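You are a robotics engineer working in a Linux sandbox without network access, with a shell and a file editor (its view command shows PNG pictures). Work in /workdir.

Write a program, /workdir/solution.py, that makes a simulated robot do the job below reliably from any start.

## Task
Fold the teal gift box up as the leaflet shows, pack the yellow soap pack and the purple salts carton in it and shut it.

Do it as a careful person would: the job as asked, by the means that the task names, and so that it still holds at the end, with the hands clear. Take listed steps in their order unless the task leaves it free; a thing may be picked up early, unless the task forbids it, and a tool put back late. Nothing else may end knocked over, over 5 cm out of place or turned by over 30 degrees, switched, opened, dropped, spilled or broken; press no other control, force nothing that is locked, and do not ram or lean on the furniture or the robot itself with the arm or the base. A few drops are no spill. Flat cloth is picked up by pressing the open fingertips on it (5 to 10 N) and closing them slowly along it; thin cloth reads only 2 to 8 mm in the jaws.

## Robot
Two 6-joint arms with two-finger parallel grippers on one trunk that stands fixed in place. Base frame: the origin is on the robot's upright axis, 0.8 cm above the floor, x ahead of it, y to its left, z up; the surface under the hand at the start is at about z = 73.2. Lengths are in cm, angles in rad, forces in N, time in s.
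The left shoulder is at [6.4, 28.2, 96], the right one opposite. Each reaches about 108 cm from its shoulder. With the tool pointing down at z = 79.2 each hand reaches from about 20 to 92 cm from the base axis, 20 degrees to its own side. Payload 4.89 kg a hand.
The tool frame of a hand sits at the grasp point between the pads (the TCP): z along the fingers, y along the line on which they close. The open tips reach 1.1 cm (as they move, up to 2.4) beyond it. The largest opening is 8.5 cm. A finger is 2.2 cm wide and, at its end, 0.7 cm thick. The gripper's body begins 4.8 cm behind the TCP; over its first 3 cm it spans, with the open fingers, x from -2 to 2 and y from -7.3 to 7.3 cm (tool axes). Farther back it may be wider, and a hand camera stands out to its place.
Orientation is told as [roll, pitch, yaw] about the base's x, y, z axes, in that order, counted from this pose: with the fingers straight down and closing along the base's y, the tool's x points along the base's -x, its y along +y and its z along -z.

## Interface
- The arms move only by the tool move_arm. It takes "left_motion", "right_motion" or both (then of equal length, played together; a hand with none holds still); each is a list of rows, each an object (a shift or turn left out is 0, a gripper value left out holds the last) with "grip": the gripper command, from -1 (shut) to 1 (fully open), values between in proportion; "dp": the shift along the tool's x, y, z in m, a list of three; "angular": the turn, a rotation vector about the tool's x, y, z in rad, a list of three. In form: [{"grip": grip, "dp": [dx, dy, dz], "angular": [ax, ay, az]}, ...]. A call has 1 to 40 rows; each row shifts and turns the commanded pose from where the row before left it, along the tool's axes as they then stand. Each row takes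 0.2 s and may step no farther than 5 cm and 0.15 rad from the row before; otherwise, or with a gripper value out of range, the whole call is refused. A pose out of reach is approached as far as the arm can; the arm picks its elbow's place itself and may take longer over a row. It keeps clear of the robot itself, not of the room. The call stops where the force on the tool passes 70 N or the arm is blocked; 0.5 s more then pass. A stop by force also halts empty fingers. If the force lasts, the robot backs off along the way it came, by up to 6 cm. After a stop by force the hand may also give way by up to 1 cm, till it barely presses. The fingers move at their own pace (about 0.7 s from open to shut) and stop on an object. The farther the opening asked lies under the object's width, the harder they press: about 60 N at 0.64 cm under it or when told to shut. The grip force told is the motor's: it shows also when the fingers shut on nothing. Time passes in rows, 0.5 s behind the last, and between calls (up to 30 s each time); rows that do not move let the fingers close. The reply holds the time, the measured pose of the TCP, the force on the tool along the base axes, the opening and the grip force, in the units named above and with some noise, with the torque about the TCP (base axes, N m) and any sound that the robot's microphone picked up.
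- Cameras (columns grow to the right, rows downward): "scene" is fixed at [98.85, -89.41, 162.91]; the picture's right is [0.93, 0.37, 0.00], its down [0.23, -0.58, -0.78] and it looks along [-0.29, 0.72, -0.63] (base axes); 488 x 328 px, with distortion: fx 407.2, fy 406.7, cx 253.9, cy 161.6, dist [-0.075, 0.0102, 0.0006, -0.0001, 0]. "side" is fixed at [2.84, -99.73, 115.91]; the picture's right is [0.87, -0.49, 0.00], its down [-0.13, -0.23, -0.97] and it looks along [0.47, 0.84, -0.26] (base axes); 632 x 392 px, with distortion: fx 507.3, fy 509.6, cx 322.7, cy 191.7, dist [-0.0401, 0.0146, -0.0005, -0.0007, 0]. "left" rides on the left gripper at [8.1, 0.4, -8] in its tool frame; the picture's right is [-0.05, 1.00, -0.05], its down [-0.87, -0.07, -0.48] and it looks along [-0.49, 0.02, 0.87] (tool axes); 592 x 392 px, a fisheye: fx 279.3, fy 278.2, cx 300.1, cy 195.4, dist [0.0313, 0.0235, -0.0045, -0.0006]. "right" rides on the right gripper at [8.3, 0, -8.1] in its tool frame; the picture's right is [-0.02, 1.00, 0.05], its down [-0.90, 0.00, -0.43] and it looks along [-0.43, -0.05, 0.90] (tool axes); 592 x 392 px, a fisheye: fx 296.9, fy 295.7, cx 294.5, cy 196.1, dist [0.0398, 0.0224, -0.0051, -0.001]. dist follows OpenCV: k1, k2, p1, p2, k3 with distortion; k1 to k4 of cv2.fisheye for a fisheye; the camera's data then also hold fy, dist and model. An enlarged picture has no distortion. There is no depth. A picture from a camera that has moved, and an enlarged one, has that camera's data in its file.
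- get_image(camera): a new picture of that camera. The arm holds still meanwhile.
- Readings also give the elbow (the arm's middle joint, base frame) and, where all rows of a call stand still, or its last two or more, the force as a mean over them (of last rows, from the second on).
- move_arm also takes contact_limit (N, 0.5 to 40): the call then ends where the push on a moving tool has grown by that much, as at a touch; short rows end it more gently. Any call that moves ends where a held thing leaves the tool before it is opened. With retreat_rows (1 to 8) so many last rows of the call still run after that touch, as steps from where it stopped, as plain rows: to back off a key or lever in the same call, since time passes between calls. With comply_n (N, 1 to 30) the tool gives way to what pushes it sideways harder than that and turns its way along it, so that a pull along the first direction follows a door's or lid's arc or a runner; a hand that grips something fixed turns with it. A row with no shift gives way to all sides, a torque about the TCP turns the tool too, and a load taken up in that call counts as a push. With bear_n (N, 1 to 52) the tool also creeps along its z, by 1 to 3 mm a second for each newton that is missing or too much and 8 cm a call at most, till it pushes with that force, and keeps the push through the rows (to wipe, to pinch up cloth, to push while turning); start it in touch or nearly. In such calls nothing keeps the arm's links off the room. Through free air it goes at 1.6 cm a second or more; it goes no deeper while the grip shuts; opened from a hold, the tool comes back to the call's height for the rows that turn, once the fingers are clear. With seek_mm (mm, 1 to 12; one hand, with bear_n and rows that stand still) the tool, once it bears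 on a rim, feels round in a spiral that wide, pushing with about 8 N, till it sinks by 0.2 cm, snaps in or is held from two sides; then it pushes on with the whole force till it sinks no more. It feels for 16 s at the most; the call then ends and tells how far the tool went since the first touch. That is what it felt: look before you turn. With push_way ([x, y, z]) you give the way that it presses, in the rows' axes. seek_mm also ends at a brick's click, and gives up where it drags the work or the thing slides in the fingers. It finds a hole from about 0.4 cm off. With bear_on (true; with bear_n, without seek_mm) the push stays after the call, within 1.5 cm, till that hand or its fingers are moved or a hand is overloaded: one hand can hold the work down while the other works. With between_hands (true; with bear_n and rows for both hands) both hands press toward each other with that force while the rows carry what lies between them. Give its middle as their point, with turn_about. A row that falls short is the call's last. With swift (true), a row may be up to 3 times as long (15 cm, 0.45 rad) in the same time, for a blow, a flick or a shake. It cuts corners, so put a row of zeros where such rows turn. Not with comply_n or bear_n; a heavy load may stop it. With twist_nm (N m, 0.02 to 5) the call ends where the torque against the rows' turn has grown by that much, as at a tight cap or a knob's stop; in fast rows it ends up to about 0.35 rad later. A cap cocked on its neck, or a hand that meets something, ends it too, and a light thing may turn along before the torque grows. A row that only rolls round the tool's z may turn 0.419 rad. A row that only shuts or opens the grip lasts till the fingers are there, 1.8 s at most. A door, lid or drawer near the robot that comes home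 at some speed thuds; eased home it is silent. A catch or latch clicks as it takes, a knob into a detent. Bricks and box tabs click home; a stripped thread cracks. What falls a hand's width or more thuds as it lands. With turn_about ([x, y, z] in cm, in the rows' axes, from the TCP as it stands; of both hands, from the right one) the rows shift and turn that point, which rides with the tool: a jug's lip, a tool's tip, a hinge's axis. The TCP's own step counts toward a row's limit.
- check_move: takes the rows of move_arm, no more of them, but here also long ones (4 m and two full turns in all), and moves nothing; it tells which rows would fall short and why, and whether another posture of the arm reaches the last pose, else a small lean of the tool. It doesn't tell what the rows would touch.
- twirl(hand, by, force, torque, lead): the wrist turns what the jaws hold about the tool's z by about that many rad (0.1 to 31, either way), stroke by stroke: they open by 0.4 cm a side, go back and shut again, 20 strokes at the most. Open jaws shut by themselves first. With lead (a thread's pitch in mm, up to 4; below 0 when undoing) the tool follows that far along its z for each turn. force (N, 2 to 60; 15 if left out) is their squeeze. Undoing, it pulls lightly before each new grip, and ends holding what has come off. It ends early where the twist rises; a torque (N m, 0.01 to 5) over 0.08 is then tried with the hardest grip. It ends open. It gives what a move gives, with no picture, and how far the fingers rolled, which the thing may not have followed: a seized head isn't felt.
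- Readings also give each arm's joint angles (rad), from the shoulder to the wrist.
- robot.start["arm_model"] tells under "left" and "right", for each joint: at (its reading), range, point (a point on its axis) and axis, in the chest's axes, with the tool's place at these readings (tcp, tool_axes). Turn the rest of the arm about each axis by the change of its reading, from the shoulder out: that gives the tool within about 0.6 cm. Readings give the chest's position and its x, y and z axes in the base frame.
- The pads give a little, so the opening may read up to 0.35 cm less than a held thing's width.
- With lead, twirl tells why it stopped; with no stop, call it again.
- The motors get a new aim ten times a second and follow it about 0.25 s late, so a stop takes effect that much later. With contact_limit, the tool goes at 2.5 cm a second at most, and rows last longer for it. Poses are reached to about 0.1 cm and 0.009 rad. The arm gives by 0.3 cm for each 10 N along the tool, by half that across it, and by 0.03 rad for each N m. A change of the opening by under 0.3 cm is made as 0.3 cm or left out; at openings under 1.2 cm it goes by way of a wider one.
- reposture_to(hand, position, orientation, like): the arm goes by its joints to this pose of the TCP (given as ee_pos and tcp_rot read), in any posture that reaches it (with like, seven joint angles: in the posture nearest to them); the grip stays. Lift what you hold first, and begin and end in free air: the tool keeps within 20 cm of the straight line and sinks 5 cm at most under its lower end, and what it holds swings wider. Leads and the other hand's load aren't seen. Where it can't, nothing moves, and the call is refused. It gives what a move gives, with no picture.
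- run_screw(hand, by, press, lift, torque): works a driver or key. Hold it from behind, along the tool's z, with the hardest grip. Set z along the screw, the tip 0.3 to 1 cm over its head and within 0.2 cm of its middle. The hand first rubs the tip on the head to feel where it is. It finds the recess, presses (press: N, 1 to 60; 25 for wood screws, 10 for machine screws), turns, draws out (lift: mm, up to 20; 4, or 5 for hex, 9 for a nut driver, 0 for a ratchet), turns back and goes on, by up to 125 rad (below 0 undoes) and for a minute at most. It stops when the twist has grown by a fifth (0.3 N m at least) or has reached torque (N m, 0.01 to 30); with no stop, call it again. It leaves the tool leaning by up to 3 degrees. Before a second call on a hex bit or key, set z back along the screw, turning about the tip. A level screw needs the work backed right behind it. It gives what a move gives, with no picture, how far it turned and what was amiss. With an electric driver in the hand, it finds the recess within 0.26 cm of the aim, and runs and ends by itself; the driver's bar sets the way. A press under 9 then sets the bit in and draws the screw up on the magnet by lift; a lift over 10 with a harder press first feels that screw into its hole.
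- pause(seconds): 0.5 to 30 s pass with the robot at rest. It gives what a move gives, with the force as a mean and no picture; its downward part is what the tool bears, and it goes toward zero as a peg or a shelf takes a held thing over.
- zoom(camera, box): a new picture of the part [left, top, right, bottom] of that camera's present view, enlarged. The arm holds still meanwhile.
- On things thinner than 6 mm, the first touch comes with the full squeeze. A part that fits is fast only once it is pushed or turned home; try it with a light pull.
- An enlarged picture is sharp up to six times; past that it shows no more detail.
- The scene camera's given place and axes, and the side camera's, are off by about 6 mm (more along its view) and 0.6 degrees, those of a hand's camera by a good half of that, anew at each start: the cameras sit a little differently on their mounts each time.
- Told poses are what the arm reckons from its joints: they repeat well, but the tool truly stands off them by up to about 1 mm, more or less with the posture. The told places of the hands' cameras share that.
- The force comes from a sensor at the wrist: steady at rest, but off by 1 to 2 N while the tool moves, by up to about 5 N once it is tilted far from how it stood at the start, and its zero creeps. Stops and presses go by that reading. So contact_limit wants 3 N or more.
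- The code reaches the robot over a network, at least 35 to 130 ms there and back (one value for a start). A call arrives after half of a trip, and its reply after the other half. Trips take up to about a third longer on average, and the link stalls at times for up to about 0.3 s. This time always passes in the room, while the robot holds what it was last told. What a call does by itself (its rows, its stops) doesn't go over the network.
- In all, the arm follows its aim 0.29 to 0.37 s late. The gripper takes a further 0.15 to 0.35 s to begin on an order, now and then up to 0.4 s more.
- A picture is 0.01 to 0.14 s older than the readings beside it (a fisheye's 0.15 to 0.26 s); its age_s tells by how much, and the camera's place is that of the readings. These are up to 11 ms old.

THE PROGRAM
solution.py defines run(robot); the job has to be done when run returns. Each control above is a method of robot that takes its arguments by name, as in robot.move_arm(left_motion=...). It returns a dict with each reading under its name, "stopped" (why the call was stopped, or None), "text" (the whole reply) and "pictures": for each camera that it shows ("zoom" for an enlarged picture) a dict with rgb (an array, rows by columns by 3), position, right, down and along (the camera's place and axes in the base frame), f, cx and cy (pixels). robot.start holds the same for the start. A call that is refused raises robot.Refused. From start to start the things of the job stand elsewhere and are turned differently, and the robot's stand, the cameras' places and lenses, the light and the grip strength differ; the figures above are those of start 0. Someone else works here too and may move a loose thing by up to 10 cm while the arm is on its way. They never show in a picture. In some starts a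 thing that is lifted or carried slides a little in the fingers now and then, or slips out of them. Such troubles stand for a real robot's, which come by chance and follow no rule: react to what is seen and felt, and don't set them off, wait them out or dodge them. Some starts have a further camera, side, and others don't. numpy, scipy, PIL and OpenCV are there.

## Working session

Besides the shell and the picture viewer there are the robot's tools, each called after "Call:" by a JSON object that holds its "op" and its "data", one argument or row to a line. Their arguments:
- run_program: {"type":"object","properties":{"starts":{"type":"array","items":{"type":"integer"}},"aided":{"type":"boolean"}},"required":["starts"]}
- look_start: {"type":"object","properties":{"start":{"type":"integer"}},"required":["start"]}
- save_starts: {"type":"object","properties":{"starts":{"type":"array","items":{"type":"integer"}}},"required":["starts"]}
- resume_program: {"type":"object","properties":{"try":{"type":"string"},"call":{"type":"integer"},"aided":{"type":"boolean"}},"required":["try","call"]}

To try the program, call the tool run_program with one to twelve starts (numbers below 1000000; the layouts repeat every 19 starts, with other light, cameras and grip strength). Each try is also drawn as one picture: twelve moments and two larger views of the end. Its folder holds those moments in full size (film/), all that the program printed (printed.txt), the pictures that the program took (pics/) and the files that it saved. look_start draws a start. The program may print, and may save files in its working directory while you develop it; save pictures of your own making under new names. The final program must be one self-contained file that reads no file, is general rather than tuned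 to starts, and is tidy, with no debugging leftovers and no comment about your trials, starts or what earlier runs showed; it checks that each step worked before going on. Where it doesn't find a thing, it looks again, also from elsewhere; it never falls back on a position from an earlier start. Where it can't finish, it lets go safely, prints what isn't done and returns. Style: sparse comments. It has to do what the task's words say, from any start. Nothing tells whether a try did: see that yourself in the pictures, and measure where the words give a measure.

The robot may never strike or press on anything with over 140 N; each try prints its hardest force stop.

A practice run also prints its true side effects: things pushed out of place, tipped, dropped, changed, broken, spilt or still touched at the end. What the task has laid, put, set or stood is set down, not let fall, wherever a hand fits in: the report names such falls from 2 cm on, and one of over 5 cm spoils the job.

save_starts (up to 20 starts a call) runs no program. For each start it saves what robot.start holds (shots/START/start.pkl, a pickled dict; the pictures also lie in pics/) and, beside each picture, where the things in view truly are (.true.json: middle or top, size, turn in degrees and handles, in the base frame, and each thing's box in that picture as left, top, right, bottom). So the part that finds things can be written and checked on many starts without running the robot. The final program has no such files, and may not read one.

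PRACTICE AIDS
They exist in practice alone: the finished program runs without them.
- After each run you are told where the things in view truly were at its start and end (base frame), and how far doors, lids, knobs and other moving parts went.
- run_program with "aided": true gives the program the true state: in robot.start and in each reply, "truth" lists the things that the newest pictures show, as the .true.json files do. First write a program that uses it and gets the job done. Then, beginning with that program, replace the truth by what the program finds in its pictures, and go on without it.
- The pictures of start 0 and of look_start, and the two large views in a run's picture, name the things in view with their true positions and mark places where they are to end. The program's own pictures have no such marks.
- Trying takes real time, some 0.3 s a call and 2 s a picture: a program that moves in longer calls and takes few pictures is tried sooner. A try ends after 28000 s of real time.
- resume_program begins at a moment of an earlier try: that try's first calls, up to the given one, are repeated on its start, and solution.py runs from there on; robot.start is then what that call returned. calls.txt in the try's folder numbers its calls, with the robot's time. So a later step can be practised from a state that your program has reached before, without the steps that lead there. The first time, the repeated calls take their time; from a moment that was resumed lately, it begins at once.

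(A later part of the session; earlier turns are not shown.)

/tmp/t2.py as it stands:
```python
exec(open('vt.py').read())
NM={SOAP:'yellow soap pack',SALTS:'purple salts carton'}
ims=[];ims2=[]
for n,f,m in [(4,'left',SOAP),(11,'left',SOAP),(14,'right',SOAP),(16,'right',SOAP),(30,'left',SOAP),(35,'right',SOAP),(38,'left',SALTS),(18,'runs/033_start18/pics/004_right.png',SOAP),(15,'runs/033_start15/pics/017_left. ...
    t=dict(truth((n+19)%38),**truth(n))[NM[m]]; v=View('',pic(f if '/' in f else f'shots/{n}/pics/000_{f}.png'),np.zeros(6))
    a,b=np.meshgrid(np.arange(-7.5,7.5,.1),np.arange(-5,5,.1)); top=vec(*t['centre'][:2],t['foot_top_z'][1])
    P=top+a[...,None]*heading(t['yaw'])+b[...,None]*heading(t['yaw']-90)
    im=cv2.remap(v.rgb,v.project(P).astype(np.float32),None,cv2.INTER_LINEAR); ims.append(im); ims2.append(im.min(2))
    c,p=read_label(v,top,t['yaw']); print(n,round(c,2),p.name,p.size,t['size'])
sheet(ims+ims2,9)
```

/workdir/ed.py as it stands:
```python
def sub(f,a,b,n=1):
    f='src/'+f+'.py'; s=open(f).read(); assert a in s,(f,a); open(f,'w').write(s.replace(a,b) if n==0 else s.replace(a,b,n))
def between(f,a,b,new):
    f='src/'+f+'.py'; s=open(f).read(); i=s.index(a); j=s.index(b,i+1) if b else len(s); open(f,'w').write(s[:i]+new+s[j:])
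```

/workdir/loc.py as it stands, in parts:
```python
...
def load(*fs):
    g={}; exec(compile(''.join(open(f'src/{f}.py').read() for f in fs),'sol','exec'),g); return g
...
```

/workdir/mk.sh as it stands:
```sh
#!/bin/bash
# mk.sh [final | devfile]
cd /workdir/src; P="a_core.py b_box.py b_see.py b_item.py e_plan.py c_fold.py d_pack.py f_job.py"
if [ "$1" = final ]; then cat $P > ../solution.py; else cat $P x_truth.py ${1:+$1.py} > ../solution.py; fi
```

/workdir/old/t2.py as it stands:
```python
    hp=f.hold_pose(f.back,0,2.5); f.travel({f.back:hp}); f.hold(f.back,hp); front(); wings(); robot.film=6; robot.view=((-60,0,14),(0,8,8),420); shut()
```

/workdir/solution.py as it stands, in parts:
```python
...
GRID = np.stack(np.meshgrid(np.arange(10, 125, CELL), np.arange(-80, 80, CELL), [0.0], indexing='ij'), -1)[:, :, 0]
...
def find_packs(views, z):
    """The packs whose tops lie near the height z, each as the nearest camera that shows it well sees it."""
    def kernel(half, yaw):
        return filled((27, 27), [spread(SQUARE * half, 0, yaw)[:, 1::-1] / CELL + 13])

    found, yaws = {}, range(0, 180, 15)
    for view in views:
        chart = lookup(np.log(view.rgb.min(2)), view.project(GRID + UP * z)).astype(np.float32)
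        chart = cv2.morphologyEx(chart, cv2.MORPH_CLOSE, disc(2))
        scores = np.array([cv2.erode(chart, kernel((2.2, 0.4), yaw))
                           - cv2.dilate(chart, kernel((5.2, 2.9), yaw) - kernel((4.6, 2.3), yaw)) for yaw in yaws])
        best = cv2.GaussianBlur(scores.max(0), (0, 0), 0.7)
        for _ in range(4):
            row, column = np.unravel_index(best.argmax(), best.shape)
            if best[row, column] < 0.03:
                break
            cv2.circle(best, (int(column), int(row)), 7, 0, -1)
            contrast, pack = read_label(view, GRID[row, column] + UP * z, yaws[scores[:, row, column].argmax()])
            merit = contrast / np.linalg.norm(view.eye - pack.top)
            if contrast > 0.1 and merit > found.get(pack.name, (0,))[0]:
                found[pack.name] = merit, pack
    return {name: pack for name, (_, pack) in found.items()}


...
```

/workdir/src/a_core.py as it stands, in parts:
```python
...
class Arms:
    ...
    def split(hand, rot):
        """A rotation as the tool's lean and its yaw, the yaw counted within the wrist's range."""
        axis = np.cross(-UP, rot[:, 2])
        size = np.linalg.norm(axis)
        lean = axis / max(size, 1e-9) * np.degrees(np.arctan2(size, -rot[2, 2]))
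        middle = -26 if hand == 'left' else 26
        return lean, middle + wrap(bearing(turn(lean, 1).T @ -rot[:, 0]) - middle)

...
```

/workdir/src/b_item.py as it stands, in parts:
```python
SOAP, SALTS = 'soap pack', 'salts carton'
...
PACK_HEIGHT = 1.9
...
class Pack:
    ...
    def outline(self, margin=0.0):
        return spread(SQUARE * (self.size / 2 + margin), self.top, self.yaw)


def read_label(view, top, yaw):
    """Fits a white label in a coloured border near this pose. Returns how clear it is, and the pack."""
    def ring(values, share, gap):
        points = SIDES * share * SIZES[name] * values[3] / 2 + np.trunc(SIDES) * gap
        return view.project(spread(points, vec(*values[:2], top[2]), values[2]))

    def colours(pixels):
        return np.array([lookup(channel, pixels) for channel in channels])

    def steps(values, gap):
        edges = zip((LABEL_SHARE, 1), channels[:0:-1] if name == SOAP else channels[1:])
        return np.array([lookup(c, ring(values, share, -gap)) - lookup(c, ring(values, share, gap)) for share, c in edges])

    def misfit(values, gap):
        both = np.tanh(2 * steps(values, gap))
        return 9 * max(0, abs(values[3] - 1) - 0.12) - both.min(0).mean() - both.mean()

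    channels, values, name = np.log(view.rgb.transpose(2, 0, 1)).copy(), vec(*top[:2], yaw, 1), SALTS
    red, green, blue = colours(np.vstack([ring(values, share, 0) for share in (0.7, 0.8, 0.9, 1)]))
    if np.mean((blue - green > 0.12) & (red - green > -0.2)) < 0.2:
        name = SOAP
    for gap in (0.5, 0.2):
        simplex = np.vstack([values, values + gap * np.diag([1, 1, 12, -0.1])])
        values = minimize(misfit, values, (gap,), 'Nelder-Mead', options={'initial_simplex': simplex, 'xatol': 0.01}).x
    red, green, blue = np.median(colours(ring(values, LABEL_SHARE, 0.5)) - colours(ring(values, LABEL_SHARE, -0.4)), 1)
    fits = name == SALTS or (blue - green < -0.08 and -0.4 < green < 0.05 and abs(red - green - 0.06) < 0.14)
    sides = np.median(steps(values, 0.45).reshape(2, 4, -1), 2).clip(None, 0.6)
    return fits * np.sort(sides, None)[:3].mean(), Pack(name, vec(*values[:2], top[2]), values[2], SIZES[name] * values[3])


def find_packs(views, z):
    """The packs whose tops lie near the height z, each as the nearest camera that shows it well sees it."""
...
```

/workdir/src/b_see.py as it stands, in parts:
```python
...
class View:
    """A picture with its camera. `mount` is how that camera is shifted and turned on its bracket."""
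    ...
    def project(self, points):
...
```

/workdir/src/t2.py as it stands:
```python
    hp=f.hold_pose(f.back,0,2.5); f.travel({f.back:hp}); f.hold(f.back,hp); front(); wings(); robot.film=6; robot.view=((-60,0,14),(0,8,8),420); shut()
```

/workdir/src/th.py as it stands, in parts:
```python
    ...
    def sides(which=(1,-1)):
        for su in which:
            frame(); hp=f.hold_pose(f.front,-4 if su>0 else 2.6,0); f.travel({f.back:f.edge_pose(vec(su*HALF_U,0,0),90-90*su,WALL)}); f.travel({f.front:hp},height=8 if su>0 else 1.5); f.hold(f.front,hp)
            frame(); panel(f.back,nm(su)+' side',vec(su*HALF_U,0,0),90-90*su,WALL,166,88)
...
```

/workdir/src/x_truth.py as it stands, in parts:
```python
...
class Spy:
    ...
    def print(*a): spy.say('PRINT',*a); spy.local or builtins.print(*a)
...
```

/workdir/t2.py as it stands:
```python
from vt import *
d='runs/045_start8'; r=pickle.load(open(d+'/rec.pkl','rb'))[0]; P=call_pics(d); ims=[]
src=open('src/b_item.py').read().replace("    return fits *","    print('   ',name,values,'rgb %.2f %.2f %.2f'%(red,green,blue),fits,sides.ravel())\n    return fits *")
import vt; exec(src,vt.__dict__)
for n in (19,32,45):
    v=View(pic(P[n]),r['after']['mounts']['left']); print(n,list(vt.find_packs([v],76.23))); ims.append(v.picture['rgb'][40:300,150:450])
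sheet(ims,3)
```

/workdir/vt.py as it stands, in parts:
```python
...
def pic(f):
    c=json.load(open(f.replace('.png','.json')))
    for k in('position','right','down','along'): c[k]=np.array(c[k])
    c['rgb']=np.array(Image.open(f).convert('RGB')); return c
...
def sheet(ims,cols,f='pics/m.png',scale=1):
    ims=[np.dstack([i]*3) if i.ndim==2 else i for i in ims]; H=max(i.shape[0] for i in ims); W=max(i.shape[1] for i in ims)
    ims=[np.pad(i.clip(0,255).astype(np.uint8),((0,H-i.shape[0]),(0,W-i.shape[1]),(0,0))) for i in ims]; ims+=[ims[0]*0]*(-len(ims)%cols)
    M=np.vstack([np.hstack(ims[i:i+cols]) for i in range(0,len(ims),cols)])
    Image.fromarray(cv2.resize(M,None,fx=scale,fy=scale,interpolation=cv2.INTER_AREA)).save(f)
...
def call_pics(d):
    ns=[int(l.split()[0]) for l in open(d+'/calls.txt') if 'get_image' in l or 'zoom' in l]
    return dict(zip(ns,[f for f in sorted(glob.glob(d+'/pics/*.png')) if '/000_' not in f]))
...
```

View /workdir/pics/m.png

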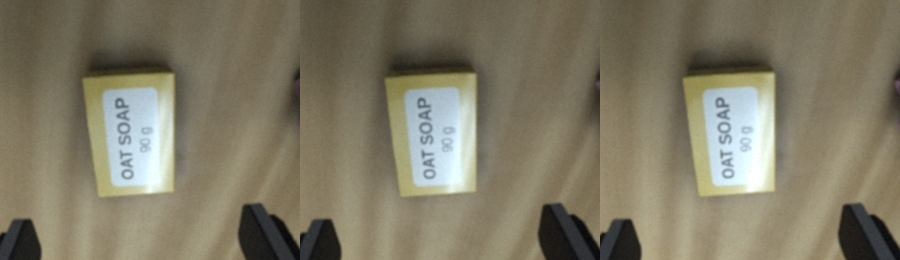

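```bash
cd /workdir && cp src/b_item.py old/b_item_v1.py && python3 - <<'E'
from ed import *
sub('src/b_item.py',"""    for gap in (0.5, 0.2):
        simplex""","""    nearby = itertools.product(*[np.linspace(-1.2, 1.2, 7)] * 2, (-5, 5), [0])
    values = min((values + offset for offset in nearby), key=lambda guess: misfit(guess, 0.5))
    for gap in (0.5, 0.2):
        simplex""")
E
python3 t2.py
cat > t3.py <<'E'
"""pack finder on all recorded hand pictures, old against new"""
from vt import *
import vt,collections
N={'yellow soap pack':SOAP,'purple salts carton':SALTS}
OLD=dict(vt.__dict__); exec(open('old/b_item_v1.py').read(),OLD)
C=collections.Counter(); T0=collections.Counter()
for d in sorted(sum((glob.glob('runs/'+a) for a in sys.argv[1:]),[])):
    R=pickle.load(open(d+'/rec.pkl','rb')); M=R[0]['after']['mounts']
    for n,f in call_pics(d).items():
        cam=f[:-4].split('_')[-1]
        if cam=='scene': continue
        a=[r for r in R if r['n']<n][-1:]; b=[r for r in R if r['n']>=n][:1]
        if not b: continue
        cand={k:[np.array(r['truth'][t]['centre']) for r in a+b if t in r['truth']] for t,k in N.items()}
        z=R[0]['after']['origin'][2]+PACK_HEIGHT
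        P=pic(f)
        if min(np.linalg.norm(P['position']-c) for cs in cand.values() for c in cs)>27 and n%5 and n>20: continue
        v=View(P,M[cam]); C['pics']+=1
        for tag,fn in(('old',OLD['find_packs']),('new',find_packs)):
            t0=time.time(); F=fn([v],z); T0[tag]+=time.time()-t0
            for k,cs in cand.items():
                near='near' if min(np.linalg.norm(v.eye-c) for c in cs)<27 else 'far'
                if k in F:
                    e=min(np.linalg.norm(F[k].top[:2]-c[:2]) for c in cs); C[tag,near,'ok' if e<1 else 'off']+=1
                    if e>1: print(tag,'off',d,n,k,'%.1f'%e,near,F[k].top)
print(sorted(C.items(),key=str),dict(T0))
E
python3 t3.py '045*' '041*'
```

```text
    soap pack [40.85  2.5  45.56  0.89] rgb -0.40 -0.43 -0.44 False [0.6  0.41 0.34 0.11 0.6  0.18 0.21 0.16]
    soap pack [ 60.56  37.94 105.3    1.01] rgb -0.07 -0.13 -0.37 True [-0.03  0.6   0.6   0.13  0.21 -0.05  0.6   0.36]
19 []
    soap pack [40.86  2.33 49.97  0.93] rgb -0.32 -0.34 -0.36 False [0.6  0.56 0.17 0.08 0.6  0.   0.08 0.13]
    soap pack [ 59.8   36.89 105.15   1.02] rgb -0.09 -0.19 -0.25 False [ 0.55  0.19  0.05  0.32  0.46  0.6   0.23 -0.05]
32 []
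    soap pack [40.84  2.21 53.58  0.96] rgb -0.32 -0.33 -0.31 False [0.6  0.6  0.2  0.09 0.6  0.03 0.11 0.15]
    soap pack [ 59.54  37.65 105.51   1.02] rgb -0.07 -0.17 -0.52 True [0.56 0.11 0.6  0.34 0.46 0.6  0.6  0.39]
45 ['soap pack']
old off runs/041_start1 50 salts carton 2.4 far [ 74.87 -32.45  75.28]
new off runs/041_start1 50 salts carton 2.4 far [ 74.87 -32.45  75.28]
old off runs/041_start1 224 salts carton 4.1 far [ 76.47 -31.39  75.28]
new off runs/041_start1 224 salts carton 4.1 far [ 76.47 -31.39  75.28]
old off runs/041_start19 70 soap pack 2.3 far [ 71.71 -25.58  75.04]
new off runs/041_start19 70 soap pack 2.3 far [ 71.71 -25.58  75.04]
old off runs/045_start13 16 salts carton 1.1 far [63.09 36.71 76.56]
new off runs/045_start13 16 salts carton 1.1 far [63.09 36.71 76.56]
old off runs/045_start9 7 salts carton 2.4 far [ 73.11 -29.45  75.8 ]
new off runs/045_start9 7 salts carton 2.4 far [ 73.11 -29.45  75.8 ]
old off runs/045_start9 205 soap pack 55.3 far [ 96.42 -51.49  75.8 ]
new off runs/045_start9 205 soap pack 55.3 far [ 96.42 -51.49  75.8 ]
[('pics', 336), (('new', 'far', 'off'), 6), (('new', 'far', 'ok'), 179), (('new', 'near', 'ok'), 110), (('old', 'far', 'off'), 6), (('old', 'far', 'ok'), 179), (('old', 'near', 'ok'), 110)] {'old': 44.64861726760864, 'new': 44.48131322860718}Traceback (most recent call last):
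  File "<stdin>", line 2, in <module>
  File "/workdir/ed.py", line 2, in sub
    f='src/'+f+'.py'; s=open(f).read(); assert a in s,(f,a); open(f,'w').write(s.replace(a,b) if n==0 else s.replace(a,b,n))
                        ~~~~^^^
FileNotFoundError: [Errno 2] No such file or directory: 'src/src/b_item.py.py'
```

```bash
cd /workdir && cat ed.py && python3 - <<'E'
from ed import *
sub('b_item',"""    for gap in (0.5, 0.2):
        simplex""","""    nearby = itertools.product(*[np.linspace(-1.2, 1.2, 7)] * 2, (-5, 5), [0])
    values = min((values + offset for offset in nearby), key=lambda guess: misfit(guess, 0.5))
    for gap in (0.5, 0.2):
        simplex""")
E
python3 t2.py; python3 t3.py '045*' '041*'
```

```text
def sub(f,a,b,n=1):
    f='src/'+f+'.py'; s=open(f).read(); assert a in s,(f,a); open(f,'w').write(s.replace(a,b) if n==0 else s.replace(a,b,n))
def between(f,a,b,new):
    f='src/'+f+'.py'; s=open(f).read(); i=s.index(a); j=s.index(b,i+1) if b else len(s); open(f,'w').write(s[:i]+new+s[j:])
    soap pack [40.6   2.16 42.05  0.88] rgb -0.47 -0.52 -0.54 False [0.6  0.6  0.38 0.14 0.6  0.6  0.19 0.31]
    soap pack [ 59.55  37.65 105.51   1.02] rgb -0.08 -0.17 -0.52 True [0.56 0.13 0.6  0.35 0.48 0.6  0.6  0.37]
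19 ['soap pack']
    soap pack [40.27  1.72 52.32  0.89] rgb -0.23 -0.23 -0.24 False [0.6  0.6  0.14 0.13 0.6  0.03 0.18 0.2 ]
    soap pack [ 59.56  37.66 105.08   1.02] rgb -0.08 -0.18 -0.52 True [0.57 0.16 0.6  0.35 0.49 0.6  0.6  0.39]
32 ['soap pack']
    soap pack [40.66  2.03 48.7   0.93] rgb -0.36 -0.37 -0.38 False [0.6  0.6  0.18 0.11 0.6  0.02 0.21 0.2 ]
    soap pack [ 59.54  37.65 105.48   1.02] rgb -0.07 -0.17 -0.52 True [0.56 0.11 0.6  0.34 0.46 0.6  0.6  0.39]
45 ['soap pack']
old off runs/041_start1 50 salts carton 2.4 far [ 74.87 -32.45  75.28]
old off runs/041_start1 224 salts carton 4.1 far [ 76.47 -31.39  75.28]
new off runs/041_start1 224 salts carton 3.9 far [ 76.62 -31.72  75.28]
old off runs/041_start19 70 soap pack 2.3 far [ 71.71 -25.58  75.04]
new off runs/041_start19 70 soap pack 2.3 far [ 71.69 -25.56  75.04]
old off runs/045_start13 16 salts carton 1.1 far [63.09 36.71 76.56]
new off runs/045_start13 16 salts carton 1.1 far [63.14 36.75 76.56]
old off runs/045_start9 7 salts carton 2.4 far [ 73.11 -29.45  75.8 ]
new off runs/045_start9 7 salts carton 2.4 far [ 73.1  -29.42  75.8 ]
old off runs/045_start9 205 soap pack 55.3 far [ 96.42 -51.49  75.8 ]
new off runs/045_start9 205 soap pack 55.2 far [ 96.33 -51.43  75.8 ]
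[('pics', 336), (('new', 'far', 'off'), 5), (('new', 'far', 'ok'), 179), (('new', 'near', 'ok'), 112), (('old', 'far', 'off'), 6), (('old', 'far', 'ok'), 179), (('old', 'near', 'ok'), 110)] {'old': 43.58122944831848, 'new': 53.82171821594238}
```

```bash
cd /workdir && cat > t2.py <<'E'
from vt import *
d='runs/045_start9'; r=pickle.load(open(d+'/rec.pkl','rb'))[0]; P=call_pics(d); ims=[]
src=open('src/b_item.py').read().replace("    return fits *","    print('   ',name,values,'rgb %.2f %.2f %.2f'%(red,green,blue),fits,sides.ravel())\n    return fits *")
import vt; exec(src,vt.__dict__)
for n in (205,):
    v=View(pic(P[n]),r['after']['mounts'][P[n][:-4].split('_')[-1]]); F=vt.find_packs([v],75.8); print(n,list(F)); im=v.picture['rgb'].copy()
    for p in F.values(): cv2.polylines(im,[v.project(p.outline()).astype(np.int32)],True,(255,0,0))
    ims.append(im)
sheet(ims,1)
E
python3 t2.py
```

```text
    salts carton [ 72.02 -37.97   0.22   1.  ] rgb -0.56 -0.70 -0.21 True [0.6 0.6 0.6 0.6 0.6 0.6 0.6 0.6]
    soap pack [ 96.37 -51.42  11.05   0.88] rgb -0.30 -0.38 -0.67 True [0.6  0.6  0.18 0.6  0.13 0.6  0.08 0.6 ]
205 ['salts carton', 'soap pack']
```

View /workdir/pics/m.png

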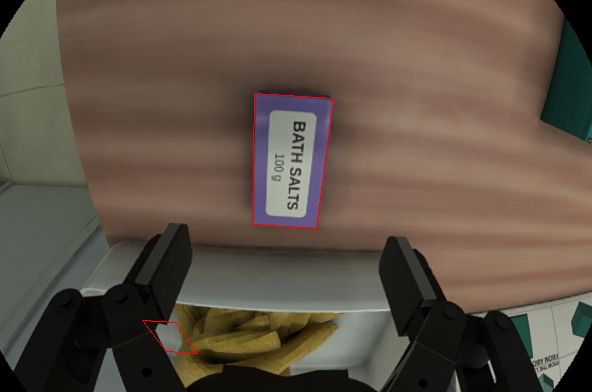

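```bash
cd /workdir && python3 - <<'E'
from ed import *
sub('b_item',"""        best = cv2.GaussianBlur(scores.max(0), (0, 0), 0.7)
""","""        best = cv2.GaussianBlur(scores.max(0), (0, 0), 0.7) * (np.linalg.norm(GRID, axis=-1) < 102)
""")
E
./mk.sh && python3 -c "import ast;ast.parse(open('solution.py').read())"
```

```text
(no output)
```

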